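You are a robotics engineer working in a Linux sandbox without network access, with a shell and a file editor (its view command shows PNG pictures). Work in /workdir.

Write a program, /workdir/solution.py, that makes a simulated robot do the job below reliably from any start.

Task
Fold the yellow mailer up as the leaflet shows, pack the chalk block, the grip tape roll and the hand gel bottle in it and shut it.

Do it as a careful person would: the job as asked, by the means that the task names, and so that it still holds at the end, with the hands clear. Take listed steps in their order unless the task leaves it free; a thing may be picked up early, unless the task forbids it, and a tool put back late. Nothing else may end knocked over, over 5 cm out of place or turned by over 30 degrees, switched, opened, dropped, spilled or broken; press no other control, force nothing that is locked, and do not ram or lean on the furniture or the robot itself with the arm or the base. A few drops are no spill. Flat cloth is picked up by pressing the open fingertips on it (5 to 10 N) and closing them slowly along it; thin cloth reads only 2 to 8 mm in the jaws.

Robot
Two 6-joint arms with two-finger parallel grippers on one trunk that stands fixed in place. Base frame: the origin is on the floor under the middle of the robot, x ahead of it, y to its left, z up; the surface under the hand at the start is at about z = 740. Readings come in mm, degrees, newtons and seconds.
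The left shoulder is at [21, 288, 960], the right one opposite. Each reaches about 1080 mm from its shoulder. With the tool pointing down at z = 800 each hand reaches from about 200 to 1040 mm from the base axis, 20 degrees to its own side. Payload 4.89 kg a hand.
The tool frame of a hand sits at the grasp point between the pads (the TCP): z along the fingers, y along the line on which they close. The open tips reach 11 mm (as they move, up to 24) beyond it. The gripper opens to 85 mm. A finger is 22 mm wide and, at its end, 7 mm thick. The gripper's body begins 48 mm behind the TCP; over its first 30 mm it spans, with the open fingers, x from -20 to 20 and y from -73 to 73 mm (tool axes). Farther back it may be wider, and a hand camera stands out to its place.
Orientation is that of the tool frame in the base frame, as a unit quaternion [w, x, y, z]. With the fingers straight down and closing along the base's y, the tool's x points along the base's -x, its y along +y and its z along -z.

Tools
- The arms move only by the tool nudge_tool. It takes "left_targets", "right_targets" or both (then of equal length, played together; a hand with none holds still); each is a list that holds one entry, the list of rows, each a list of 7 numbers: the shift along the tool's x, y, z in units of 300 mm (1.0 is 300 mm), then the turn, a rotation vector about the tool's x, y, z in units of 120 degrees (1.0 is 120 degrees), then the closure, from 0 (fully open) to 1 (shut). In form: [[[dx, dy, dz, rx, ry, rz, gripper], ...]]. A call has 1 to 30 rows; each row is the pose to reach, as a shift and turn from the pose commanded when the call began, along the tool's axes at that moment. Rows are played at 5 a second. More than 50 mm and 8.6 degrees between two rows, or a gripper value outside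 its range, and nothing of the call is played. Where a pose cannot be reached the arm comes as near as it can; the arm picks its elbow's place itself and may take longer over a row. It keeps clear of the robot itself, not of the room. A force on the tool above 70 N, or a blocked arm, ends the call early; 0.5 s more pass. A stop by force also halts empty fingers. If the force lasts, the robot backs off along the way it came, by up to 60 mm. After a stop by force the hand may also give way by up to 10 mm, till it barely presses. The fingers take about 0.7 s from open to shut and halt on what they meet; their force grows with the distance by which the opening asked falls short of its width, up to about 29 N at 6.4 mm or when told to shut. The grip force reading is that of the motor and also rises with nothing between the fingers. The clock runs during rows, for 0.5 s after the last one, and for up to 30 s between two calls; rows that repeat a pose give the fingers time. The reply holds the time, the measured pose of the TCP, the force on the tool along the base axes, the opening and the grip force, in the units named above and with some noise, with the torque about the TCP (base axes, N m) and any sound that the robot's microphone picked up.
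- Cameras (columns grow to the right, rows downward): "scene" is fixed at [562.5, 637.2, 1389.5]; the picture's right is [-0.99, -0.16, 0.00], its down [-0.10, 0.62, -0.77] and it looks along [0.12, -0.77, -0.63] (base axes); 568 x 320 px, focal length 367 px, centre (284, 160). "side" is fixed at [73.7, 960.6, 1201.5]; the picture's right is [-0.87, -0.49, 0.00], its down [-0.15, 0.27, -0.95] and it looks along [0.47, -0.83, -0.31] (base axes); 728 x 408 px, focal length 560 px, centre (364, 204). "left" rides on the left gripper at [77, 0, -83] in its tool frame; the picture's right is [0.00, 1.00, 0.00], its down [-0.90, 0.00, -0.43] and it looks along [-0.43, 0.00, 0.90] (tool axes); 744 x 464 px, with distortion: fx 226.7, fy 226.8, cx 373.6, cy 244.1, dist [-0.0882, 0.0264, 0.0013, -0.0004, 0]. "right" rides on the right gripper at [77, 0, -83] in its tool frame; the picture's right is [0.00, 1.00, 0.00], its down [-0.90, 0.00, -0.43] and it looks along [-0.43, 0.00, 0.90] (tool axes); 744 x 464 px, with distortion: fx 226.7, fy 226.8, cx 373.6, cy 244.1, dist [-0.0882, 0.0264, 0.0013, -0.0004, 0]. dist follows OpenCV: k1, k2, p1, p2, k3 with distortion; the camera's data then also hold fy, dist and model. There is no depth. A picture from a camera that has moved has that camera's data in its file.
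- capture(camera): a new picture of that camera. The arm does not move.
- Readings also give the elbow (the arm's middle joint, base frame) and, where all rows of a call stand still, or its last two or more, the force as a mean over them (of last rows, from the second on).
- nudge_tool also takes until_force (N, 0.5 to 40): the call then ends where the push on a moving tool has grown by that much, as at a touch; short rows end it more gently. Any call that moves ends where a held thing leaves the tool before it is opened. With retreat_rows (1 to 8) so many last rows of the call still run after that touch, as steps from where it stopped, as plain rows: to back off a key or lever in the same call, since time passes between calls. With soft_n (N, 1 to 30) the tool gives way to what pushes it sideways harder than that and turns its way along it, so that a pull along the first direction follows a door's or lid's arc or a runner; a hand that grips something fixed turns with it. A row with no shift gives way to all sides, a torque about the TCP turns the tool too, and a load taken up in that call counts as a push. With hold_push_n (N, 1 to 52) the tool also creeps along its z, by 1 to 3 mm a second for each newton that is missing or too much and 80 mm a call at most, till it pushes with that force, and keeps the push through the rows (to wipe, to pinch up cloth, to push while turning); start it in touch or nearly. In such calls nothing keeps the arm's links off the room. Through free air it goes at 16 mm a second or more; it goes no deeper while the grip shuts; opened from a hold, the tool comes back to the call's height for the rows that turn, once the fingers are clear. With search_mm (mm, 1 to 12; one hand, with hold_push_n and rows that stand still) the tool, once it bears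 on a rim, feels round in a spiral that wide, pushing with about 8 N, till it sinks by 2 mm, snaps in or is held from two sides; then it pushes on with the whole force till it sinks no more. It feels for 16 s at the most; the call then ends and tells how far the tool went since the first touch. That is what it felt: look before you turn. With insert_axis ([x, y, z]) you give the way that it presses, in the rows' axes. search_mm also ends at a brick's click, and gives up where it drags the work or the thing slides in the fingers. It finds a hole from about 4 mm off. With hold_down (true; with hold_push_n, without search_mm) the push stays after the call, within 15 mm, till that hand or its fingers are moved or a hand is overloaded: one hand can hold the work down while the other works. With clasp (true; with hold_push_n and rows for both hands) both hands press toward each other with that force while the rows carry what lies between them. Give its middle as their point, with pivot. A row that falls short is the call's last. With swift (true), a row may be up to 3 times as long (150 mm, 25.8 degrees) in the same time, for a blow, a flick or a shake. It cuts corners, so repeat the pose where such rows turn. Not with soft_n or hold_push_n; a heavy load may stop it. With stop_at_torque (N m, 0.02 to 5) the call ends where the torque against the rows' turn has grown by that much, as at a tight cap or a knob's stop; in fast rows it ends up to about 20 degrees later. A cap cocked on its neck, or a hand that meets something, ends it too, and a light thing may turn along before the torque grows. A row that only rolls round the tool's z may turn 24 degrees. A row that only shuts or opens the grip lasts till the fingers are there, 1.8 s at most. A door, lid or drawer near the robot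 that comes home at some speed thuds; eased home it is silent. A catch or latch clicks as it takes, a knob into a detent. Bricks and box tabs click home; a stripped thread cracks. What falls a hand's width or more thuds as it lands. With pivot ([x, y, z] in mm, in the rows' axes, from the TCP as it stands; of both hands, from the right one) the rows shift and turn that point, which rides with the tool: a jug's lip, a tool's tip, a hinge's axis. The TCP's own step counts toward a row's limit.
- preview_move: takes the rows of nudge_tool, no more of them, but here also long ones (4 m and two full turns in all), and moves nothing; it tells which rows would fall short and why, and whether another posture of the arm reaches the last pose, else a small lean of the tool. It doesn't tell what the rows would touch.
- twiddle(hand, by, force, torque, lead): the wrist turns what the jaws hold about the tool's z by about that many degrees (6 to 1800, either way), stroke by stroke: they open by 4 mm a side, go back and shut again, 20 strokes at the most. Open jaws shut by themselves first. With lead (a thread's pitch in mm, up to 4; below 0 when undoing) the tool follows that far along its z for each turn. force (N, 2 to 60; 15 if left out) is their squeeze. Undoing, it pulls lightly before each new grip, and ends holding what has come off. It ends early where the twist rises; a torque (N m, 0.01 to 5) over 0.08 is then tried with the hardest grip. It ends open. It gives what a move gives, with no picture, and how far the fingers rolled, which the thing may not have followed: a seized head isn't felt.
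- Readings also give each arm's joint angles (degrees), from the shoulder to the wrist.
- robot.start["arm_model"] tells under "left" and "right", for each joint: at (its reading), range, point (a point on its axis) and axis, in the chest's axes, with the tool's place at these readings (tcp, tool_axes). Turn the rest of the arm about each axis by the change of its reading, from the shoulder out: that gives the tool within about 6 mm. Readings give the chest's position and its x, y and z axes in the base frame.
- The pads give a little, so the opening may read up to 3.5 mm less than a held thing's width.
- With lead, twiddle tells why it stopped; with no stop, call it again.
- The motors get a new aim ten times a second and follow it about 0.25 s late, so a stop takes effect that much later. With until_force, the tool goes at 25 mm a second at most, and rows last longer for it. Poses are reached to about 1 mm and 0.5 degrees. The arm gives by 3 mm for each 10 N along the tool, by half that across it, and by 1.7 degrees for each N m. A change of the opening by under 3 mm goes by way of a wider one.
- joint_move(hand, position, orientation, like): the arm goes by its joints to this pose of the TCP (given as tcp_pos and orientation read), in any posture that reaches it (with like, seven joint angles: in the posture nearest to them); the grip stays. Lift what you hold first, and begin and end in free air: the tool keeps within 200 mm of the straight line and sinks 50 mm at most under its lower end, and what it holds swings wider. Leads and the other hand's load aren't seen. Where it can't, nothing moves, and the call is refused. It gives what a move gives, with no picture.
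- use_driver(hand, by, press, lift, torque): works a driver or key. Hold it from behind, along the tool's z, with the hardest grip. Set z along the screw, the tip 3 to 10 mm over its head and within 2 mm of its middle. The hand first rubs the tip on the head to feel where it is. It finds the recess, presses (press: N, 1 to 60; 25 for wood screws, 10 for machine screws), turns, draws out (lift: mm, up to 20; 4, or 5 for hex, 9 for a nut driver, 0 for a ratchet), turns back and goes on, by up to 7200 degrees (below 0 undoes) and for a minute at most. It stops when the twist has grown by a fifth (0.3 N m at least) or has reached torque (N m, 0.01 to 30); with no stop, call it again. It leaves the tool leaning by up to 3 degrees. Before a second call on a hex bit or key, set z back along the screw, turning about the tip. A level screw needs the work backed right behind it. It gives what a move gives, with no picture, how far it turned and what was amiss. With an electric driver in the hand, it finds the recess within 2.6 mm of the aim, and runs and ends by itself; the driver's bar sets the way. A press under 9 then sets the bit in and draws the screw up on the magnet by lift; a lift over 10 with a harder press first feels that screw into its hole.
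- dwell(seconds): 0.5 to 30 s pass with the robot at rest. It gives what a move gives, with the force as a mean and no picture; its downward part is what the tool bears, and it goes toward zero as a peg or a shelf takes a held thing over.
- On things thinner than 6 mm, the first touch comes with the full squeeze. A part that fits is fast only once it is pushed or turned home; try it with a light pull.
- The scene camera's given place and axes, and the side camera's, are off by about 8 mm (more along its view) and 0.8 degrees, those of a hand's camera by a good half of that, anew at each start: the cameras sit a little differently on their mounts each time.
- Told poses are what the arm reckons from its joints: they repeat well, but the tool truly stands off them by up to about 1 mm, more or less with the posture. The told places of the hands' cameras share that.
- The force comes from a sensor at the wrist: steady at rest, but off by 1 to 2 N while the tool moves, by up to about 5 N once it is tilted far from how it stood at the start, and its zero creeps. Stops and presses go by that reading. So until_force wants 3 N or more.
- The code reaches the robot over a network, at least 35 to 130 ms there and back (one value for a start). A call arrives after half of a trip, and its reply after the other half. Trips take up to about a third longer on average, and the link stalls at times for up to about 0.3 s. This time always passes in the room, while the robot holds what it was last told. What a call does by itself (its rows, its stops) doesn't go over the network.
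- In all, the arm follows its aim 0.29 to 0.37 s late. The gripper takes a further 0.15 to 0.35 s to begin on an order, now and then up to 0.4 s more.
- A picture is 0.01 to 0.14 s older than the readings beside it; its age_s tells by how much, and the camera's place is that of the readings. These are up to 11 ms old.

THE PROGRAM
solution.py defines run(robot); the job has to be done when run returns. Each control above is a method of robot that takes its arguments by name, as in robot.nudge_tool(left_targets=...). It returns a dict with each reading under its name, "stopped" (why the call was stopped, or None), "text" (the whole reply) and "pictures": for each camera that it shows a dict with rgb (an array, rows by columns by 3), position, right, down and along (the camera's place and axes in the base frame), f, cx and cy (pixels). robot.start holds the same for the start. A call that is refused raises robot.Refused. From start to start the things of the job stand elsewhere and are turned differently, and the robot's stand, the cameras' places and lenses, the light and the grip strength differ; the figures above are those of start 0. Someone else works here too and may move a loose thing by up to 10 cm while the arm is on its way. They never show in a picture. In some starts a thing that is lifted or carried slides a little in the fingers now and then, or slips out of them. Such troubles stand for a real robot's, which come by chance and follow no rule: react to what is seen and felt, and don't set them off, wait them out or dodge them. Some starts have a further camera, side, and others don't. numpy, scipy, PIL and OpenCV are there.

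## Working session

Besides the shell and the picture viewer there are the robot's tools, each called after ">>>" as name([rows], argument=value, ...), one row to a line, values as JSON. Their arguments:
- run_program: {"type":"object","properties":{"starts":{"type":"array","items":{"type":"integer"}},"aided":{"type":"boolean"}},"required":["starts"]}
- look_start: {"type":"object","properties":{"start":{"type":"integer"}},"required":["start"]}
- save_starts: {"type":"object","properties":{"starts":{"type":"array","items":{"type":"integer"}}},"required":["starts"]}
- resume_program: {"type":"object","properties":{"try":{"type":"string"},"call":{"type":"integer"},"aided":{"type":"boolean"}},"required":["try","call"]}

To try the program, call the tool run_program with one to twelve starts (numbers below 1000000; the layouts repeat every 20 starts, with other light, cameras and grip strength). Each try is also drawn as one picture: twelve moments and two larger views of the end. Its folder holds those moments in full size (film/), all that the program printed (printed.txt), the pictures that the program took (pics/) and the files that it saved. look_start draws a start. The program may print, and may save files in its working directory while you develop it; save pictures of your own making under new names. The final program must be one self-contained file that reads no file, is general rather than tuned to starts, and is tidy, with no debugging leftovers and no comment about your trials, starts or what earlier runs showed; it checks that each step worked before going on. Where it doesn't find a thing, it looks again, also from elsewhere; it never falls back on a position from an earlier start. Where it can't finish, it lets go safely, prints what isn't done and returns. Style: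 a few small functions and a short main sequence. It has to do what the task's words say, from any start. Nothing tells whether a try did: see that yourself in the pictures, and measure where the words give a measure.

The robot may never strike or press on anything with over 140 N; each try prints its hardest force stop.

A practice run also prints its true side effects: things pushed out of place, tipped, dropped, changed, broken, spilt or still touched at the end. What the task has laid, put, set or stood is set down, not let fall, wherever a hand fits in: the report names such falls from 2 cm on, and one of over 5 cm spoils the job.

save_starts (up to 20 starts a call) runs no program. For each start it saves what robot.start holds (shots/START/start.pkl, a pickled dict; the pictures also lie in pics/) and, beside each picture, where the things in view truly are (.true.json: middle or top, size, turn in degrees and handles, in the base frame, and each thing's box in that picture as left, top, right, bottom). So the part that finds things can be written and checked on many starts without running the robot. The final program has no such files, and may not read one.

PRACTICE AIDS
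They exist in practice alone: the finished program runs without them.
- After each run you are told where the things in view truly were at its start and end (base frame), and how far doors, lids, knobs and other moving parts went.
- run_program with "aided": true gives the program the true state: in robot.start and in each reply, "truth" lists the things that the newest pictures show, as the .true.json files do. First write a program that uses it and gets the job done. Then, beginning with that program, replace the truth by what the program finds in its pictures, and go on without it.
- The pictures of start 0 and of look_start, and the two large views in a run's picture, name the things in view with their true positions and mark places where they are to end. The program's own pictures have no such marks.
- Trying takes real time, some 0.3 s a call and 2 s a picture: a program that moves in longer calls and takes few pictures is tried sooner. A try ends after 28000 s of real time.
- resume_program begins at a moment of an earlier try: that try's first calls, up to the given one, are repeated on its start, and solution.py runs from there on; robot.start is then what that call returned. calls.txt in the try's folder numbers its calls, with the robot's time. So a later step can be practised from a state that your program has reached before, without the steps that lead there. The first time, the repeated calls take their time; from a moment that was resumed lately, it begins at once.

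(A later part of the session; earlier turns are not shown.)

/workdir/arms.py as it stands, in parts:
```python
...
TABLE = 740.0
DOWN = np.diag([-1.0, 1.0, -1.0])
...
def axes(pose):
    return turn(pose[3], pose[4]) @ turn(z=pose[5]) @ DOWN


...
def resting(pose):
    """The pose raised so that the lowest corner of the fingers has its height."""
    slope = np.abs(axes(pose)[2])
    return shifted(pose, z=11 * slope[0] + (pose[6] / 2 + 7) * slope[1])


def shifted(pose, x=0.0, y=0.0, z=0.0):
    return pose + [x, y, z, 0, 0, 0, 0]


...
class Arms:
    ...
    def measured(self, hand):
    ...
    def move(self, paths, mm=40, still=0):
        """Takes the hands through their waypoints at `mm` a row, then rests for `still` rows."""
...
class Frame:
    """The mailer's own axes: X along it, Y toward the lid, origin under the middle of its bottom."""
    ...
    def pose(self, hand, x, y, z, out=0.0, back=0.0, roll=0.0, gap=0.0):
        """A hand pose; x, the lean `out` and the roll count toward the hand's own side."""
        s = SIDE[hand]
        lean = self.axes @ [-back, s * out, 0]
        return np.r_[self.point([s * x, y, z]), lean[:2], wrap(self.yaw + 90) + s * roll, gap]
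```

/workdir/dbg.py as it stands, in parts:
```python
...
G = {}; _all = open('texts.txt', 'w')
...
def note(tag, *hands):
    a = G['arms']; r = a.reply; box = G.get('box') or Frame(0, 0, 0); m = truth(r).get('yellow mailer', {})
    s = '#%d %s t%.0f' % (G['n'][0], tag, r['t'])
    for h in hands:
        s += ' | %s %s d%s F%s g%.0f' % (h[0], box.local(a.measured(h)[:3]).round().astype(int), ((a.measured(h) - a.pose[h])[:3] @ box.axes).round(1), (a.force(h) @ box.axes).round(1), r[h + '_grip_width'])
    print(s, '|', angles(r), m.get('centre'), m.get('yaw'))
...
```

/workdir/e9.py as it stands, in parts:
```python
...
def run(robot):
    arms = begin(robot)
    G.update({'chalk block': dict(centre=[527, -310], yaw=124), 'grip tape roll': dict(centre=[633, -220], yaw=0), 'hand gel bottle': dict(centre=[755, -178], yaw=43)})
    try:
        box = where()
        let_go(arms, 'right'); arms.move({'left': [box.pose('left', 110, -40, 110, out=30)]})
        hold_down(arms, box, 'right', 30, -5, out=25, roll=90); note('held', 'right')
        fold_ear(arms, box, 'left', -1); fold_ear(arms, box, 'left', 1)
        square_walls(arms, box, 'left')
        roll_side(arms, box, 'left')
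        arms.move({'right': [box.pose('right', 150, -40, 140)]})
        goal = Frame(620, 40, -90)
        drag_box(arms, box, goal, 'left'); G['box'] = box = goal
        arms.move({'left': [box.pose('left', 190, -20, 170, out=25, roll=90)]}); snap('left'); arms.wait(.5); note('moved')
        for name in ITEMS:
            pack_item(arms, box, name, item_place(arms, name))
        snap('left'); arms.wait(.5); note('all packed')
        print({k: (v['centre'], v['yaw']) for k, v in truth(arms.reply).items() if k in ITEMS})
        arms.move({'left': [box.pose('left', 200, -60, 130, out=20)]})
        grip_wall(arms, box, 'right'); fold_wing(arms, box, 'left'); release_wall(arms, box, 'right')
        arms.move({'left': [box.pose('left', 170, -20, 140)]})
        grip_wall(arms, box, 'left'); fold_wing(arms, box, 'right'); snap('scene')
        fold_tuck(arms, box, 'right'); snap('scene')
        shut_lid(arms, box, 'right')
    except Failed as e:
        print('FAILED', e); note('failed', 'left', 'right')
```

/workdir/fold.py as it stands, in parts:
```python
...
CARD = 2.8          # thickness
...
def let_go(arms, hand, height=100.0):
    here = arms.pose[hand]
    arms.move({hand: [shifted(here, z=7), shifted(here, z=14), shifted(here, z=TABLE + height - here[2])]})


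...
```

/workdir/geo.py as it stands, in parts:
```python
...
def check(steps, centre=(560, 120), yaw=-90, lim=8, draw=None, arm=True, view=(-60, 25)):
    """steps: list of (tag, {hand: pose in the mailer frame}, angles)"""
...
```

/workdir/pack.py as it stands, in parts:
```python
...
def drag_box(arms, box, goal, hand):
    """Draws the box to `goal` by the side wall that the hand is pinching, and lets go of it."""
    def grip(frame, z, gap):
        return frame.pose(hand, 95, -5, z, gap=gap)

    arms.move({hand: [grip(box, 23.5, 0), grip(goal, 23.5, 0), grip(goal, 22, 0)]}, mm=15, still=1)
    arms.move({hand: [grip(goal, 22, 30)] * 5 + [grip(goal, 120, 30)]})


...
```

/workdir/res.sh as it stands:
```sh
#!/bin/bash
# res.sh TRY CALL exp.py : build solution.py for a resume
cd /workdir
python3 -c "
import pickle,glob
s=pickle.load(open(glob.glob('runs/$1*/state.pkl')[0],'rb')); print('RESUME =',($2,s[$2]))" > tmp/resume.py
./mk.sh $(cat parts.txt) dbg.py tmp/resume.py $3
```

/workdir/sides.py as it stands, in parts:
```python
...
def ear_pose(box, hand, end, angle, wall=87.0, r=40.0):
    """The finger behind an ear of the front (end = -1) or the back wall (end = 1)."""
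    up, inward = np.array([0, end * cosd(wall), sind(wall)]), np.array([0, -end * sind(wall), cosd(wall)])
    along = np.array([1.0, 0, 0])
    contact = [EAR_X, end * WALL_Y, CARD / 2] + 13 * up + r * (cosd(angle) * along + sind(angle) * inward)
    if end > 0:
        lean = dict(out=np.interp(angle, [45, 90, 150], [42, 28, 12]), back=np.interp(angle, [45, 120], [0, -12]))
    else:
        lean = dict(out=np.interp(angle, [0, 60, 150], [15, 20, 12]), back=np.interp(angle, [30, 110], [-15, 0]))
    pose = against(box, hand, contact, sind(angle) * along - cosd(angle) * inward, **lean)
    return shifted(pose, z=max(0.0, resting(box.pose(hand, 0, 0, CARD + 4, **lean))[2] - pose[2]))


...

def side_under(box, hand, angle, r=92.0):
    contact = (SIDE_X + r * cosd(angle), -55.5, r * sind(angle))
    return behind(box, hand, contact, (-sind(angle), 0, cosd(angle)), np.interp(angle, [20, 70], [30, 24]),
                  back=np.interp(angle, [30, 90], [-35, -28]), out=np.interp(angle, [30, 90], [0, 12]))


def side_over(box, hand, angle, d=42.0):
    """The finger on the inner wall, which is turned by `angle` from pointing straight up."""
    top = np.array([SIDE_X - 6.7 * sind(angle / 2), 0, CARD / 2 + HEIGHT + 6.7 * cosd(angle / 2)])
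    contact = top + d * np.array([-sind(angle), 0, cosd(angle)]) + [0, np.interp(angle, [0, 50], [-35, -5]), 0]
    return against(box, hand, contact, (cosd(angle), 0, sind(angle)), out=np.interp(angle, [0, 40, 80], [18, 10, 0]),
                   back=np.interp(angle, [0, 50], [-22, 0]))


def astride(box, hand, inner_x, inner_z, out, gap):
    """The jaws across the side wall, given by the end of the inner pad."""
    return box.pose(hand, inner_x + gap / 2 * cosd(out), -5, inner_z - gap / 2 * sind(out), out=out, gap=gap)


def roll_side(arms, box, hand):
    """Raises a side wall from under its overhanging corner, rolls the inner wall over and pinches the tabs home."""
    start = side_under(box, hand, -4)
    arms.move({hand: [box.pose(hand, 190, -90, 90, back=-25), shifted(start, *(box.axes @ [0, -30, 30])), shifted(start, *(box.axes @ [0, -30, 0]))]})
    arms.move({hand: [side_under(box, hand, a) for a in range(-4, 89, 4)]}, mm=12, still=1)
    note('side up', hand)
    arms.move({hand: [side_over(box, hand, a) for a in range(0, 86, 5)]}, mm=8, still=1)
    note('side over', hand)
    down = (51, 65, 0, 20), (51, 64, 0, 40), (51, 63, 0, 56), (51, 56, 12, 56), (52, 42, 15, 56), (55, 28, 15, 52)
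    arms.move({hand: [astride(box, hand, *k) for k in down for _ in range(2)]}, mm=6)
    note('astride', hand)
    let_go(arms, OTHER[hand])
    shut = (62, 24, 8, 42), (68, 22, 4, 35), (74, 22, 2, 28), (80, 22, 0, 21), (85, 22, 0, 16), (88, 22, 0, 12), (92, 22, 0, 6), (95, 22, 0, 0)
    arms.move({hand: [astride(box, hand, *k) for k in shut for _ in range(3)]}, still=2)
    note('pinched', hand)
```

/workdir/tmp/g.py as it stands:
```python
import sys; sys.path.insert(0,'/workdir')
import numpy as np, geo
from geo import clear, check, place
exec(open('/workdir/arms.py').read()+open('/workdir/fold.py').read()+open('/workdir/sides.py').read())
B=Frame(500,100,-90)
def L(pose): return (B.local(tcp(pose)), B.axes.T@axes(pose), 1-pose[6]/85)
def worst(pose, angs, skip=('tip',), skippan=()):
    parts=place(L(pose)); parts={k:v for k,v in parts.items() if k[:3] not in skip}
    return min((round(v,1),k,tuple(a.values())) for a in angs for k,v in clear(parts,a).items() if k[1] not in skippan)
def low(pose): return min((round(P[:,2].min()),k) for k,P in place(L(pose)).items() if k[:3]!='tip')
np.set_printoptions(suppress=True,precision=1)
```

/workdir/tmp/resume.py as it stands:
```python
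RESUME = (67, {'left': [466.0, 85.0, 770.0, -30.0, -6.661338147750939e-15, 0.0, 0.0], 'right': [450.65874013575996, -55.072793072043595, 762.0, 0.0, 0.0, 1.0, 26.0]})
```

```bash
cd /workdir && ./lg 250
```

```text
00:51
runs/027_start18
#71 held t198 | r [30 -5  7] d[-0.   0.4 12.8] F[ 2.1 -7.  31.7] g0 | bwall=83 fwall=84 lfear=-13 rbear=90 rfear=90 riwall=109 rlwing=-1 rowall=90 rwtop=70 [456.0, 40.0, 741.0] -89.0
#73 ear t206 | l [-68 -25  16] d[ 0.2  0.1 -0.3] F[ 0.5 -0.1  1.6] g0 | bwall=83 fwall=85 lbear=-8 lfear=146 rbear=88 rfear=89 riwall=80 rowall=84 rwtop=50 [456.0, 40.0, 741.0] -89.0
#76 ear t216 | l [-68  27  16] d[ 0.1 -0.1 -0.1] F[ 1.3 -0.7  2. ] g0 | bwall=83 fwall=84 lbear=144 lfear=82 rbear=88 rfear=88 riwall=80 rowall=84 rwtop=50 [457.0, 40.0, 741.0] -89.0
#78 back nudged t222 | l [-118   60  120] d[ 0.3  0.3 -0. ] F[2.8 2.1 3.1] g0 | bwall=91 fwall=84 lbear=81 llwing=12 lid=3 rbear=89 rfear=88 riwall=79 rlwing=-1 rowall=82 rwtop=51 [457.0, 40.0, 741.0] -89.0
#80 front nudged t228 | l [-60 -70  46] d[ 0.4 -0.   0.1] F[ 1.  -3.4  3.2] g0 | bwall=87 fwall=89 lbear=81 lfear=82 lid=1 rbear=88 rfear=89 riwall=83 rowall=81 rwtop=46 [457.0, 41.0, 741.0] -89.0
#81 nudged t230 | l [-60 -89  90] d[0.3 0.5 0.3] F[ 1.4 -0.9  2.5] g0 | bwall=87 fwall=89 lbear=81 lfear=82 lid=1 rbear=88 rfear=89 riwall=83 rlwing=-1 rowall=81 rwtop=46 [457.0, 41.0, 741.0] -89.0
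   #82: left hand out of reach, approached as far as the arm can: row 6 (row 6: the arm would meet the robot's body; short by 20.0 mm and 2.0 degrees)
FAILED a pose is out of reach
#82 failed t232 | l [-189  -89   77] d[0. 0. 0.] F[2.  0.7 2.5] g0 | r [30 -3  7] d[-0.2  2.  12.9] F[ 0.4 -2.  30.6] g0 | bwall=87 fwall=89 lfear=82 lid=1 rbear=88 rfear=89 riwall=83 rlwing=-1 rowall=81 rwtop=46 [457.0, 41.0, 741.0] -89.0
```

View /workdir/runs/027_start18/film.png

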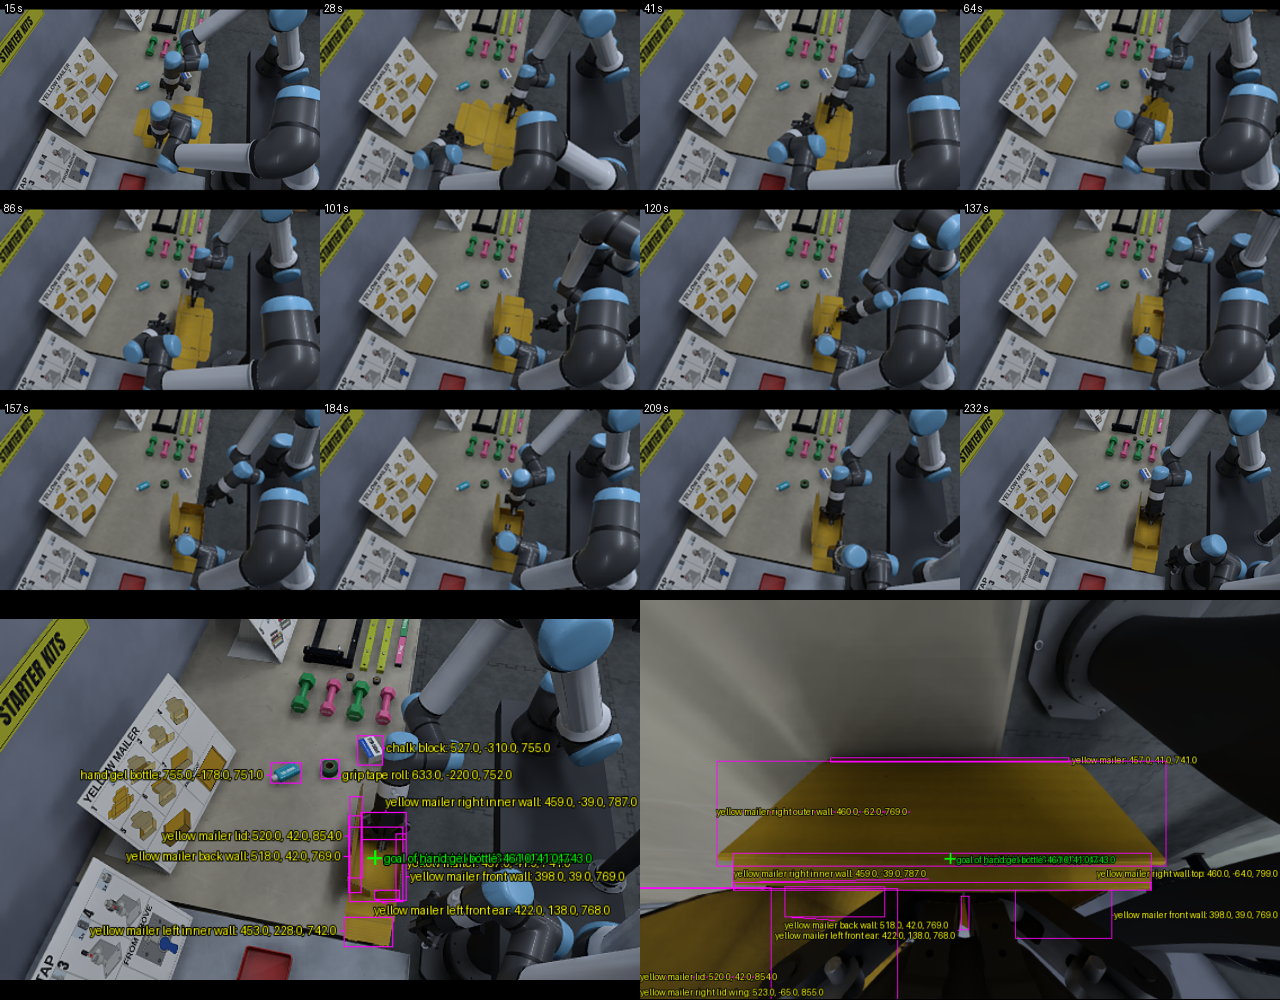

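```bash
cd /workdir && head -c 2500 runs/027_start18/texts.txt; echo; echo ....; tail -c 1800 runs/027_start18/texts.txt; ls runs/027_start18 runs/027_start18/film runs/026_start18/pics; tail -25 runs/026_start18/calls.txt | cut -c1-200
```

```text
#68 nudge_tool t: 190.4
left_tcp_pos: [465.9, 96.9, 789.9]
left_orientation: [-0.001, -0.001, 0.966, -0.258]
left_wrist_force: [-0.9, -2.0, 3.2]
left_ft_torque: [0.43, -0.13, 0.07]
left_grip_width: 0.0
left_grasp_force: 34.4
left_joint angles: [9.3, 24.0, 0.0, 131.8, 161.1, 60.5, 10.8]
left_elbow: [230.0, 385.0, 1348.0]
right_tcp_pos: [450.0, -54.9, 863.5]
right_orientation: [0.002, -0.01, 1.0, 0.0]
right_wrist_force: [0.0, 0.7, -0.7]
right_ft_torque: [-0.09, 0.01, 0.0]
right_grip_width: 25.9
right_grasp_force: 0.0
right_joint angles: [28.6, 17.0, 0.0, 114.8, 132.0, 90.1, 27.5]
right_elbow: [166.0, -354.0, 1366.1]
right joints allow a turn about the tool's z of: [140.0, -200.0]
chest position: [0.1, 0.1, 959.9]
chest axes: [[1.0, 0.0, -0.0001], [0.0, 1.0, 0.0], [0.0001, 0.0, 1.0]]
#69 nudge_tool t: 192.5
left_tcp_pos: [413.3, 161.2, 870.2]
left_orientation: [0.001, -0.009, 0.966, -0.257]
left_wrist_force: [-1.0, -2.1, 3.0]
left_ft_torque: [0.42, -0.16, 0.1]
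left_grip_width: 0.0
left_grasp_force: 35.0
left_joint angles: [0.7, 1.2, 0.0, 140.1, 142.0, 60.2, 1.9]
left_elbow: [68.9, 413.1, 1385.1]
right_tcp_pos: [450.5, -55.2, 863.8]
right_orientation: [0.002, -0.01, 1.0, 0.0]
right_wrist_force: [-0.5, 0.7, 0.0]
right_ft_torque: [-0.11, -0.07, 0.0]
right_grip_width: 25.9
right_grasp_force: 0.0
right_joint angles: [28.5, 17.0, 0.0, 114.7, 131.8, 90.1, 27.4]
right_elbow: [166.0, -354.0, 1366.1]
left joints allow a turn about the tool's z of: [170.0, -170.0]
chest position: [-0.0, 0.1, 959.9]
chest axes: [[1.0, 0.0, 0.0], [0.0, 1.0, 0.0], [0.0, 0.0, 1.0]]
#70 nudge_tool t: 196.2
left_tcp_pos: [413.3, 161.3, 870.2]
left_orientation: [0.001, -0.009, 0.966, -0.257]
left_wrist_force: [-0.9, -2.0, 3.1]
left_ft_torque: [0.42, -0.13, 0.1]
left_grip_width: 0.0
left_grasp_force: 34.8
left_joint angles: [0.7, 1.2, 0.0, 140.1, 142.1, 60.2, 1.9]
left_elbow: [68.9, 413.1, 1385.1]
right_tcp_pos: [450.7, -0.1, 781.0]
right_orientation: [-0.152, 0.697, -0.684, -0.155]
right_wrist_force: [0.1, 0.6, -0.4]
right_ft_torque: [-0.07, 0.0, 0.0]
right_grip_width: 0.0
right_grasp_force: 35.4
right_joint angles: [23.6, 29.3, 0.0, 123.3, 162.7, 67.0, -65.5]
right_elbow: [247.9, -330.9, 1331.0]
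right joints allow a turn about the tool's z of: [240.0, -110.0]
chest position: [-0.0, 0.1, 959.9]
chest axes: [[1.0, 0.0, 0.0], [0.0, 1.0, 0.0], [0.0, 0.0, 1.0]]
#71 nudge_tool t: 198.3
left_tcp_pos: [412.8, 161.2, 870.5]
left_orientation: [0.001, -0.009, 0.966, -0.257]
left_wrist_force: [-0.7, -2.0
....
006], [0.0, 1.0, 0.0], [-0.0006, 0.0, 1.0]]
#81 nudge_tool t: 229.9
left_tcp_pos: [364.3, 108.2, 851.9]
left_orientation: [0.002, -0.01, 0.976, -0.216]
left_wrist_force: [-0.9, -1.4, 2.5]
left_ft_torque: [0.3, -0.13, 0.1]
left_grip_width: 0.0
left_grasp_force: 35.0
left_joint angles: [13.4, 3.3, 0.0, 142.7, 152.6, 65.9, 16.0]
left_elbow: [81.9, 408.2, 1384.0]
right_tcp_pos: [452.5, -0.1, 768.9]
right_orientation: [-0.156, 0.697, -0.683, -0.154]
right_wrist_force: [-2.7, -1.3, 31.2]
right_ft_torque: [-0.09, -0.06, -0.06]
right_grip_width: 0.0
right_grasp_force: 34.0
right_joint angles: [23.4, 31.2, 0.0, 123.5, 165.3, 66.9, -65.5]
right_elbow: [259.1, -326.0, 1323.0]
left joints allow a turn about the tool's z of: [190.0, -160.0]
chest position: [-0.4, 0.1, 959.9]
chest axes: [[1.0, 0.0001, 0.0005], [-0.0001, 1.0, 0.0], [-0.0005, 0.0, 1.0]]
#82 nudge_tool t: 231.8
left_tcp_pos: [352.6, 227.4, 838.4]
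left_orientation: [0.227, -0.007, 0.974, 0.002]
left_wrist_force: [0.7, -2.0, 2.5]
left_ft_torque: [0.27, 0.22, 0.16]
left_grip_width: 0.0
left_grasp_force: 34.5
left_joint angles: [16.4, 2.6, 0.0, 159.0, 186.8, 97.6, 15.5]
left_elbow: [76.0, 408.0, 1385.0]
left hand out of reach, approached as far as the arm can: row 6 (row 6: the arm would meet the robot's body; short by 20.0 mm and 2.0 degrees)
right_tcp_pos: [452.5, -0.1, 768.9]
right_orientation: [-0.157, 0.697, -0.683, -0.154]
right_wrist_force: [-2.0, -0.4, 30.6]
right_ft_torque: [-0.05, 0.02, -0.01]
right_grip_width: 0.0
right_grasp_force: 34.2
right_joint angles: [23.4, 31.3, 0.0, 123.5, 165.3, 66.8, -65.6]
right_elbow: [259.9, -325.9, 1323.0]
left joints allow a turn about the tool's z of: [190.0, -150.0]
chest position: [-0.4, 0.1, 959.9]
chest axes: [[1.0, 0.0, 0.0005], [0.0, 1.0, 0.0001], [-0.0005, -0.0001, 1.0]]
runs/026_start18/pics:
044_scene.json
044_scene.png
055_scene.json
055_scene.png
091_right.json
091_right.png

runs/027_start18:
calls.txt
film
film.png
log.txt
printed.txt
solution.py
state.pkl
texts.txt

runs/027_start18/film:
00_15s.png
01_28s.png
02_41s.png
03_64s.png
04_86s.png
05_101s.png
06_120s.png
07_137s.png
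08_157s.png
09_184s.png
10_209s.png
11_232s.png
44 138.6 s nudge_tool
45 144.5 s nudge_tool
46 147.2 s nudge_tool
47 149.8 s nudge_tool
48 151.1 s nudge_tool
49 156.6 s nudge_tool
50 161.9 s nudge_tool
51 163.8 s nudge_tool
52 165.1 s nudge_tool
53 166.4 s nudge_tool
54 167.9 s nudge_tool
55 169.4 s nudge_tool
56 170.8 s nudge_tool
57 172.1 s nudge_tool
58 173.8 s nudge_tool
59 175.6 s nudge_tool
60 177.3 s nudge_tool
61 179.0 s nudge_tool
62 180.7 s nudge_tool
63 182.7 s nudge_tool
64 184.2 s nudge_tool
65 185.3 s nudge_tool
66 186.8 s nudge_tool
67 188.9 s nudge_tool
68 188.9 s capture
```

```bash
cd /workdir
python3 - <<'E'
s=open('sides.py').read()
s=s.replace("""def side_under(box, hand, angle, r=92.0):""","""def side_under(box, hand, angle, r=82.0):""")
s=s.replace("back=np.interp(angle, [30, 90], [-35, -28]), out=np.interp(angle, [30, 90], [0, 12]))","back=np.interp(angle, [30, 90], [-33, -22]), out=np.interp(angle, [25, 90], [-14, 8]))")
s=s.replace("arms.move({hand: [box.pose(hand, 190, -90, 90, back=-25), shifted(start, *(box.axes @ [0, -30, 30])), shifted(start, *(box.axes @ [0, -30, 0]))]})",
 "arms.move({hand: [shifted(start, *(box.axes @ [0, -22, 110])), shifted(start, *(box.axes @ [0, -22, 0]))]})")
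s=s.replace("(52, 42, 15, 56), (55, 28, 15, 52)","(52, 42, 15, 56), (55, 30, 15, 52)")
s=s.replace("shut = (62, 24, 8, 42), (68, 22, 4, 35), (74, 22, 2, 28), (80, 22, 0, 21), (85, 22, 0, 16), (88, 22, 0, 12), (92, 22, 0, 6), (95, 22, 0, 0)",
            "shut = (62, 27, 8, 42), (68, 26, 4, 35), (74, 26, 2, 28), (80, 26, 0, 21), (85, 26, 0, 16), (88, 26, 0, 12), (92, 26, 0, 6), (95, 26, 0, 0)")
s+="""    seat(arms, box, hand)


def seat(arms, box, hand):
    arms.move({hand: [astride(box, hand, 95, 13, 0, 0)]}, mm=2, still=3)
    note('seated', hand)
    arms.move({hand: [astride(box, hand, 95, 13, 0, 0), astride(box, hand, 95, 20, 0, 0)]}, mm=3, still=2)
    note('eased', hand)
"""
s=s.replace("lean = dict(out=np.interp(angle, [0, 60, 150], [15, 20, 12]), back=np.interp(angle, [30, 110], [-15, 0]))","lean = dict(out=np.interp(angle, [0, 60, 150], [10, 18, 12]))")
open('sides.py','w').write(s)
s=open('pack.py').read()
s=s.replace("""    arms.move({hand: [grip(box, 23.5, 0), grip(goal, 23.5, 0), grip(goal, 22, 0)]}, mm=15, still=1)
    arms.move({hand: [grip(goal, 22, 30)] * 5 + [grip(goal, 120, 30)]})""","""    z = arms.measured(hand)[2] - TABLE
    arms.move({hand: [grip(box, z + 2, 0), grip(goal, z + 2, 0), grip(goal, z + 1, 0)]}, mm=15, still=1)
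    note('dragged', hand)
    arms.move({hand: [grip(goal, z + 1, 30)] * 5 + [grip(goal, 120, 30)]})
    note('let go', hand)""")
open('pack.py','w').write(s)
s=open('e9.py').read()
s=s.replace("""        let_go(arms, 'right'); arms.move({'left': [box.pose('left', 110, -40, 110, out=30)]})
""","""        arms.move({'left': [box.pose('left', 45, 0, 110, out=30), box.pose('left', 110, -20, 110, out=30)]})
        arms.move({'right': [astride(box, 'right', 82, 26, 0, 26), astride(box, 'right', 95, 26, 0, 0)]}, still=5); note('pinched', 'right')
        seat(arms, box, 'right')
        goal = Frame(456.5, -40, -90); drag_box(arms, box, goal, 'right'); G['box'] = box = goal
""")
s=s.replace("goal = Frame(620, 40, -90)","goal = Frame(620, 20, -90)")
open('e9.py','w').write(s)
E
cat > tmp/h6.py <<'E'
exec(open('/workdir/tmp/g.py').read())
W={'back':87,'front':88,'fearR':90,'bearR':90,'outerR':90,'topR':88,'innerR':92}
hold=L(resting(B.pose('right',30,-5,CARD,out=25,roll=90)))
st=[]
for e in (-18,30,90,150): st.append(('f%d'%e,{'left':L(ear_pose(B,'left',-1,e))},{**W,'fearL':max(e,0)}))
W.update(fearL=82,bearL=82)
st.append(('pre',{'left':L(shifted(side_under(B,'left',-4),*(B.axes@[0,-22,0])))},W))
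st.append(('pre2',{'left':L(shifted(side_under(B,'left',-4),*(B.axes@[0,-22,110])))},W))
for a in (-4,10,25,45,70,88): st.append(('s%d'%a,{'right':hold,'left':L(side_under(B,'left',a))},{**W,'outerL':max(a,0)}))
for a in (0,25,50): st.append(('o%d'%a,{'left':L(side_over(B,'left',a))},{**W,'outerL':90,'topL':a/2,'innerL':a/2}))
for c in ((405,-40),(405,20)): check(st,centre=c,lim=6)
E
python3 tmp/h6.py | sed 's/| r q[^|]*|/|/'
```

```text
f-18 | l q[142 163  81  28]
f30 | l q[142 163  77  22] tip-/fearL:0
f90 | l q[136 162  75  23] tip-/fearL:0
f150 | l q[130 158  80  30] link+/fearL:5 tip-/fearL:0 link-/fearL:3
pre | l q[145 199 124  43] link+/z:-17 link-/z:-20 body/z:9 cam/z:-13
pre2 | l q[145 174 124  43]
s-4 | l q[143 199 123  40] link-/outerL:1 link-/topL:0 link+/innerL:1 link-/innerL:0 link+/z:-17 link-/z:-20 body/z:9 cam/z:-13 || hands 138 link- tip+
s10 | l q[144 196 123  40] tip+/innerL:1 tip-/innerL:0 link-/innerL:5 link+/z:5 link-/z:2 body/z:31 cam/z:9 || hands 145 link- tip+
s25 | l q[145 191 123  40] link+/innerL:5 tip-/innerL:1 link+/z:27 link-/z:24 body/z:53 cam/z:30 || hands 150 link- link+
s45 | l q[147 189 115  37] tip+/innerL:3 link+/innerL:1 tip-/innerL:0 link-/innerL:4 || hands 149 link- body
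s70 | l q[145 182 105  36] link+/innerL:4 tip-/innerL:0 link-/innerL:0 || hands 129 link- body
s88 | l q[143 181  97  35] tip-/outerL:1 tip-/topL:1 tip-/innerL:0 link-/innerL:0 || hands 112 link- body
o0 | l q[146 181  85  30] tip-/innerL:0
o25 | l q[134 158  84  31] tip-/innerL:0
o50 | l q[122 140  84  31] tip-/innerL:0
f-18 | l q[149 163  81  18]
f30 | l q[148 163  76  12] tip-/fearL:0
f90 | l q[141 162  74  15] tip-/fearL:0
f150 | l q[136 160  79  23] link+/fearL:5 tip-/fearL:0 link-/fearL:3
pre | l q[152 216 121  34] link+/z:-17 link-/z:-20 body/z:9 cam/z:-13
pre2 | l q[154 185 121  34]
s-4 | l q[151 216 120  31] link-/outerL:1 link-/topL:0 link+/innerL:1 link-/innerL:0 link+/z:-17 link-/z:-20 body/z:9 cam/z:-13 || hands 138 link- tip+
s10 | l q[152 212 120  30] tip+/innerL:1 tip-/innerL:0 link-/innerL:5 link+/z:5 link-/z:2 body/z:31 cam/z:9 || hands 145 link- tip+
s25 | l q[153 207 120  31] link+/innerL:5 tip-/innerL:1 link+/z:27 link-/z:24 body/z:53 cam/z:30 || hands 150 link- link+
s45 | l q[155 200 112  27] tip+/innerL:3 link+/innerL:1 tip-/innerL:0 link-/innerL:4 || hands 149 link- body
s70 | l q[153 189 101  27] link+/innerL:4 tip-/innerL:0 link-/innerL:0 || hands 129 link- body
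s88 | l q[151 186  94  27] tip-/outerL:1 tip-/topL:1 tip-/innerL:0 link-/innerL:0 || hands 112 link- body
o0 | l q[153 180  80  20] tip-/innerL:0
o25 | l q[141 158  82  23] tip-/innerL:0
o50 | l q[128 140  83  24] tip-/innerL:0
```

```bash
cd /workdir && sed -i 's/angle, r=82.0/angle, r=88.0/; s/\[-33, -22\]), out=np.interp(angle, \[25, 90\], \[-14, 8\])/[-34, -27]), out=np.interp(angle, [25, 90], [-5, 10])/' sides.py && python3 tmp/h6.py | sed 's/| r q[^|]*|/|/' | grep -E '^(s|pre)' | cut -c1-150; ./res.sh 026 67 e9.py; python3 -m py_compile solution.py
```

```text
pre | l q[150 218 116  37] link+/z:-17 link-/z:-18 body/z:16 cam/z:-10
pre2 | l q[152 189 116  37]
s-4 | l q[148 218 115  34] link-/outerL:3 link-/topL:5 link+/innerL:2 link-/innerL:1 link+/z:-17 link-/z:-18 body/z:16 cam/z:-10 || hands 155 link- ti
s10 | l q[150 214 115  34] tip+/innerL:2 link+/innerL:6 tip-/innerL:1 link+/z:5 link-/z:4 body/z:38 cam/z:12 || hands 163 link- tip+
s25 | l q[151 209 115  34] link+/innerL:2 tip-/innerL:1 link+/z:28 link-/z:26 cam/z:35 || hands 168 link- link+
s45 | l q[151 202 109  33] link+/innerL:0 tip-/innerL:0 link-/innerL:3 || hands 160 link- body
s70 | l q[148 193 103  34] tip-/innerL:0 link-/innerL:0 || hands 138 link- body
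s88 | l q[146 190  99  35] tip-/topL:1 tip-/innerL:0 link-/innerL:0 || hands 118 link- body
pre | l q[157 238 111  27] link+/z:-17 link-/z:-18 body/z:16 cam/z:-10
pre2 | l q[160 201 111  27]
s-4 | l q[155 235 110  24] link-/outerL:3 link-/topL:5 link+/innerL:2 link-/innerL:1 link+/z:-17 link-/z:-18 body/z:16 cam/z:-10 || hands 155 link- ti
s10 | l q[157 232 110  23] tip+/innerL:2 link+/innerL:6 tip-/innerL:1 link+/z:5 link-/z:4 body/z:38 cam/z:12 || hands 163 link- tip+
s25 | l q[158 225 110  23] link+/innerL:2 tip-/innerL:1 link+/z:28 link-/z:26 cam/z:35 || hands 168 link- link+
s45 | l q[159 214 104  23] link+/innerL:0 tip-/innerL:0 link-/innerL:3 || hands 160 link- body
s70 | l q[156 200  98  25] tip-/innerL:0 link-/innerL:0 || hands 138 link- body
s88 | l q[153 196  94  27] tip-/topL:1 tip-/innerL:0 link-/innerL:0 || hands 118 link- body
```

>>> resume_program(try="026_start18", call=67, aided=true)

```text
start 18: the program ran to its end; ended at 366 s after 76 calls; force stops 0; side effects: none; picture: runs/028_start18/film.png
truly, at the start (base frame, mm): yellow mailer middle [629.0, 56.0, 741.0], turned -95.0 degrees; chalk block middle [527.0, -310.0, 755.0], turned 124.0 degrees; yellow mailer inside top [633.0, 55.0, 743.0], turned -95.0 degrees; grip tape roll middle [633.0, -220.0, 752.0], turned -27.0 degrees; hand gel bottle middle [755.0, -178.0, 751.0], turned 43.0 degrees; yellow mailer front wall middle [544.0, 63.0, 741.0], turned to 0.0 degrees (shut 90.0, open 0.0); yellow mailer left front ear middle [555.0, 184.0, 741.0], turned to -0.0 degrees (shut 90.0, open 0.0); yellow mailer left outer wall middle [640.0, 181.0, 741.0], turned to -0.0 degrees (shut 90.0, open 0.0); yellow mailer left wall top middle [643.0, 212.0, 741.0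], turned to 0.0 degrees (shut 90.0, open 0.0); yellow mailer left inner wall middle [646.0, 242.0, 741.0], turned to 0.0 degrees (shut 90.0, open 0.0); yellow mailer right front ear middle [534.0, -57.0, 741.0], turned to -0.0 degrees (shut 90.0, open 0.0); yellow mailer back wall middle [716.0, 48.0, 741.0], turned to -0.0 degrees (shut 90.0, open 0.0); yellow mailer left back ear middle [725.0, 169.0, 741.0], turned to 0.0 degrees (shut 90.0, open 0.0); vinyl hand weight middle [594.0, -490.0, 764.0], turned 0.0 degrees; yellow mailer right outer wall middle [619.0, -70.0, 741.0], turned to -0.0 degrees (shut 90.0, open 0.0); vinyl hand weight middle [506.0, -490.0, 761.0], turned 0.0 degrees
truly, at the end (base frame, mm): yellow mailer middle [742.0, 276.0, 820.0], turned 165.0 degrees; chalk block middle [626.0, 29.0, 755.0], turned -179.0 degrees; yellow mailer inside top [742.0, 276.0, 816.0], turned 165.0 degrees; grip tape roll middle [610.0, -29.0, 752.0], turned -27.0 degrees; hand gel bottle middle [625.0, 77.0, 751.0], turned 1.0 degrees; yellow mailer right front ear middle [638.0, 266.0, 845.0], turned to 83.5 degrees (shut 90.0, open 0.0); yellow mailer right wall top middle [601.0, 271.0, 807.0], turned to 46.9 degrees (shut 90.0, open 0.0); yellow mailer right inner wall middle [623.0, 252.0, 803.0], turned to 64.2 degrees (shut 90.0, open 0.0); yellow mailer right outer wall middle [625.0, 288.0, 814.0], turned to 47.8 degrees (shut 90.0, open 0.0); yellow mailer right lid wing middle [615.0, 216.0, 743.0], turned to 5.2 degrees (shut 90.0, open 0.0); yellow mailer front wall middle [731.0, 233.0, 870.0], turned to 86.6 degrees (shut 90.0, open 0.0); yellow mailer lid middle [719.0, 189.0, 741.0], turned to 24.4 degrees (shut 90.0, open 0.0); yellow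 mailer tuck flap middle [697.0, 111.0, 742.0], turned to 0.4 degrees (shut 90.0, open 0.0); scrap tray middle [666.0, 365.0, 752.0], turned -90.0 degrees; yellow mailer back wall middle [741.0, 269.0, 753.0], turned to 83.4 degrees (shut 90.0, open 0.0); yellow mailer left front ear middle [825.0, 215.0, 845.0], turned to 89.5 degrees (shut 90.0, open 0.0)
truly, parts that move: yellow mailer front wall turns from 90 (shut) to 0 (open) degrees: 0 at the start, 0 to 88.9 on the way, 86.6 at the end; yellow mailer left front ear turns from 90 (shut) to 0 (open) degrees: -0 at the start, -13 to 147.3 on the way, 89.5 at the end; yellow mailer left outer wall turns from 90 (shut) to 0 (open) degrees: -0 at the start, -0 to 90.4 on the way, 89.7 at the end; yellow mailer left wall top turns from 90 (shut) to 0 (open) degrees: 0 at the start, 0 to 89.4 on the way, 75.6 at the end; yellow mailer left inner wall turns from 90 (shut) to 0 (open) degrees: 0 at the start, 0 to 109.7 on the way, 104.8 at the end; yellow mailer right front ear turns from 90 (shut) to 0 (open) degrees: -0 at the start, -0 to 89.6 on the way, 83.5 at the end; yellow mailer back wall turns from 90 (shut) to 0 (open) degrees: -0 at the start, -0 to 91.8 on the way, 83.4 at the end; yellow mailer left back ear turns from 90 (shut) to 0 (open) degrees: 0 at the start, -7.6 to 141.2 on the way, 89.5 at the end
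```

```bash
cd /workdir && ./lg 250
```

```text
01:01
runs/028_start18
#69 pinched t193 | r [95 -5 26] d[-0.4  0.1 -0.2] F[-0.3 -0.2  0.2] g9 | bwall=83 fwall=84 lfear=-13 rbear=90 rfear=90 riwall=110 rlwing=-1 rowall=90 rwtop=70 [455.0, 41.0, 741.0] -89.0
#70 seated t196 | r [94 -5 26] d[-0.5  0.2 12.7] F[ 1.9 -7.6 32.2] g9 | bwall=83 fwall=84 lfear=-13 rbear=90 rfear=90 riwall=110 rlwing=-1 rowall=90 rwtop=70 [456.0, 41.0, 741.0] -89.0
#71 eased t198 | r [94 -5 26] d[-0.6  0.4  5.7] F[ 2.  -3.4 15. ] g9 | bwall=83 fwall=84 lfear=-13 rbear=90 rfear=90 riwall=110 rlwing=-1 rowall=90 rwtop=70 [456.0, 41.0, 741.0] -89.0
#72 dragged t200 | r [175  -6  26] d[-0.1  0.5 -0.3] F[ 0.3 -0.  -0.3] g9 | bwall=83 fwall=84 rbear=90 rfear=90 riwall=110 rlwing=-1 rowall=90 rwtop=70 [457.0, -40.0, 742.0] -89.0
#73 let go t203 | r [175  -6 120] d[0.1 0.3 0.2] F[-0.1  0.3 -0.3] g30 | lfear=-13 rbear=90 rfear=90 riwall=109 rlwing=-1 rowall=90 rwtop=69 [458.0, -40.0, 741.0] -90.0
#75 held t209 | r [30 -5  7] d[-0.3  0.3 12.7] F[ 0.7 -8.1 34.9] g0 | bwall=83 fwall=84 rbear=90 rfear=90 riwall=109 rlwing=-1 rowall=90 rwtop=69 [458.0, -40.0, 741.0] -90.0
#77 ear t216 | l [-69 -26  16] d[-0.5 -0.3 -0.2] F[0.4 0.1 1.1] g0 | bwall=84 fwall=84 lbear=-8 lfear=147 rbear=88 rfear=88 riwall=79 rowall=83 rwtop=50 [459.0, -40.0, 741.0] -90.0
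#80 ear t227 | l [-68  26  15] d[-0.5 -0.9 -0.7] F[ 1.  -0.3  1.9] g0 | bwall=84 fwall=84 lbear=141 lfear=83 rbear=88 rfear=88 riwall=79 rowall=83 rwtop=50 [459.0, -40.0, 741.0] -90.0
#82 back nudged t234 | l [-118   61  119] d[ 0.2  1.5 -1. ] F[2.2 1.8 2.4] g0 | bwall=92 fwall=84 lbear=80 llwing=10 lid=3 rbear=89 rfear=88 riwall=79 rlwing=-1 rowall=83 rwtop=50 [459.0, -40.0, 741.0] -90.0
#84 front nudged t240 | l [-60 -69  45] d[ 0.4  0.6 -1. ] F[ 1.5 -2.7  3.1] g0 | bwall=87 fwall=89 lbear=80 lfear=83 lid=1 rbear=88 rfear=89 riwall=81 rowall=81 rwtop=48 [460.0, -40.0, 741.0] -90.0
#85 nudged t241 | l [-60 -90  89] d[-0.3  0.2 -0.8] F[ 1.6 -0.9  2.8] g0 | bwall=87 fwall=89 lbear=80 lfear=83 lid=1 rbear=88 rfear=89 riwall=81 rlwing=-1 rowall=81 rwtop=48 [460.0, -40.0, 741.0] -90.0
#87 side up t250 | l [-110  -44   64] d[-0.4  0.3 -0.8] F[1.3 0.7 3.3] g0 | bwall=87 fwall=88 lfear=89 liwall=3 lowall=89 lwtop=4 rbear=88 rfear=89 riwall=80 rowall=81 rwtop=48 [461.0, -40.0, 741.0] -90.0
#88 side over t255 | l [-52  -4  67] d[0.5 0.6 0.4] F[ 0.4 -0.5  2.4] g0 | bwall=87 fwall=88 lfear=90 liwall=13 lowall=90 lwtop=68 rbear=88 rfear=89 riwall=80 rowall=81 rwtop=49 [461.0, -40.0, 741.0] -90.0
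#89 astride t261 | l [-80  -4  23] d[ 0.   0.6 -0.4] F[1.9 0.5 3.6] g52 | fwall=88 lbear=89 lfear=89 liwall=42 lowall=86 lwtop=87 rbear=88 rfear=89 riwall=80 rowall=81 rwtop=49 [461.0, -40.0, 741.0] -90.0
#91 pinched t268 | l [-95  -4  26] d[ 0.2  1.1 -0.4] F[-0.4 -0.5  2.3] g9 | fwall=87 lbear=90 lfear=90 liwall=110 llwing=1 lowall=90 lwtop=70 lid=1 rfear=84 riwall=65 rlwing=-1 [462.0, -40.0, 741.0] -90.0
#92 seated t271 | l [-95  -4  25] d[ 0.3  1.3 12.3] F[-3.  -7.3 35.5] g9 | fwall=87 lbear=90 lfear=90 liwall=108 llwing=1 lowall=90 lwtop=72 lid=1 rfear=84 riwall=65 rlwing=-1 [463.0, -40.0, 742.0] -90.0
#93 eased t273 | l [-95  -3  25] d[0.2 1.5 5.2] F[-0.6 -3.7 17.9] g9 | fwall=87 lbear=90 lfear=90 liwall=107 llwing=1 lowall=90 lwtop=73 lid=1 rfear=84 riwall=65 rlwing=-1 [463.0, -40.0, 742.0] -90.0
#95 dragged t280 | l [-156  159   25] d[-0.7  0.8 -0.9] F[-0.1 -0.2  1.4] g9 | bwall=87 fwall=87 lbear=90 lfear=90 liwall=107 llwing=1 lowall=90 lwtop=73 lid=1 rfear=84 [626.0, 21.0, 742.0] -90.0
#96 let go t284 | l [-155  159  119] d[-0.3  0.8 -1.3] F[-0.  -0.5  0. ] g30 | bwall=87 fwall=87 lbear=90 lfear=90 liwall=105 llwing=1 lowall=90 lwtop=74 lid=1 rlwing=-1 [626.0, 21.0, 741.0] -90.0
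#99 moved t290 | lbear=90 lfear=90 liwall=105 llwing=1 lowall=90 lwtop=74 lid=1 rfear=84 rwtop=47 [626.0, 21.0, 741.0] -90.0
#105 gripped t298 | r [199 135   6] d[0.6 0.4 0.2] F[-0.2 -0.1 -1. ] g40 | lfear=90 liwall=105 llwing=1 lowall=90 lwtop=74 rbear=84 rfear=84 riwall=65 rlwing=-1 rowall=49 rwtop=47 [626.0, 21.0, 741.0] -90.0
#109 down t304 | r [-27   7  10] d[0.5 0.  1.1] F[ 0.1 -0.3 -0.9] g40 | bwall=83 fwall=87 llwing=1 lid=24 rbear=81 rfear=84 riwall=64 rlwing=5 rowall=48 rwtop=47 [731.0, 259.0, 820.0] 169.0
#113 packed t314 | r [-18   7 110] d[ 0.   0.  -0.3] F[ 0.1 -0.1  0.1] g0 | bwall=83 fwall=87 lfear=90 lid=24 rbear=81 rfear=84 riwall=64 rlwing=5 rowall=48 rwtop=47 [742.0, 276.0, 820.0] 165.0
#119 gripped t322 | r [330 -93  14] d[0.5 0.1 0.8] F[-0.5 -0.2 -0.7] g50 | bwall=83 fwall=87 lid=24 rbear=81 rfear=84 riwall=64 rlwing=5 rowall=48 rwtop=47 [742.0, 276.0, 820.0] 165.0
#123 down t329 | r [15  7 17] d[0.5 0.3 1.2] F[ 0.2  0.3 -0.7] g50 | bwall=83 fwall=87 lfear=90 lid=24 rfear=84 riwall=64 rlwing=5 rowall=48 rwtop=47 [742.0, 276.0, 820.0] 165.0
#127 packed t338 | r [ 35   7 110] d[ 0.3  0.5 -0.1] F[-0.3 -0.1 -0.2] g0 | bwall=83 fwall=87 lfear=90 lid=24 rfear=84 riwall=64 rlwing=5 rowall=48 rwtop=47 [742.0, 276.0, 820.0] 165.0
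#133 gripped t347 | r [241  13  14] d[0.6 0.1 1.2] F[-0.4 -0.2 -0.4] g51 | bwall=83 fwall=87 lfear=90 lid=24 rfear=84 riwall=64 rlwing=5 rowall=48 rwtop=47 [742.0, 276.0, 820.0] 165.0
#137 down t352 | r [49 -9 18] d[-0.1 -0.1  1.5] F[ 0.4  0.6 -1. ] g51 | bwall=83 fwall=87 lfear=90 lid=24 rfear=84 riwall=64 rlwing=5 rowall=48 rwtop=47 [742.0, 276.0, 820.0] 165.0
#138 packed t355 | r [49 -9 75] d[-0.1 -0.  -0.2] F[ 0.   0.4 -0.2] g58 | bwall=83 fwall=87 lfear=90 lid=24 rfear=84 riwall=64 rlwing=5 rowall=48 rwtop=47 [742.0, 276.0, 820.0] 165.0
#140 all packed t356 | bwall=83 fwall=87 lfear=90 lid=24 rfear=84 riwall=64 rlwing=5 rowall=48 rwtop=47 [742.0, 276.0, 820.0] 165.0
{'chalk block': ([626.0, 29.0, 755.0], -179.0), 'grip tape roll': ([610.0, -29.0, 752.0], -27.0), 'hand gel bottle': ([625.0, 77.0, 751.0], 1.0)}
#143 wall gripped t366 | r [ 95 -16  42] d[ 0.1 -0.  -0.4] F[-0.3  0.1  1.6] g0 | bwall=83 fwall=87 lfear=90 lid=24 rfear=84 riwall=64 rlwing=5 rowall=48 rwtop=47 [742.0, 276.0, 820.0] 165.0
FAILED the side wall is not between the fingers
#143 failed t366 | l [-200  -60  129] d[-0.4 -0.4 -1.1] F[ 1.3 -1.1  2.2] g0 | r [ 95 -16  42] d[ 0.1 -0.  -0.4] F[-0.3  0.1  1.6] g0 | bwall=83 fwall=87 lfear=90 lid=24 rfear=84 riwall=64 rlwing=5 rowall=48 rwtop=47 [742.0, 276.0, 820.0] 165.0
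```

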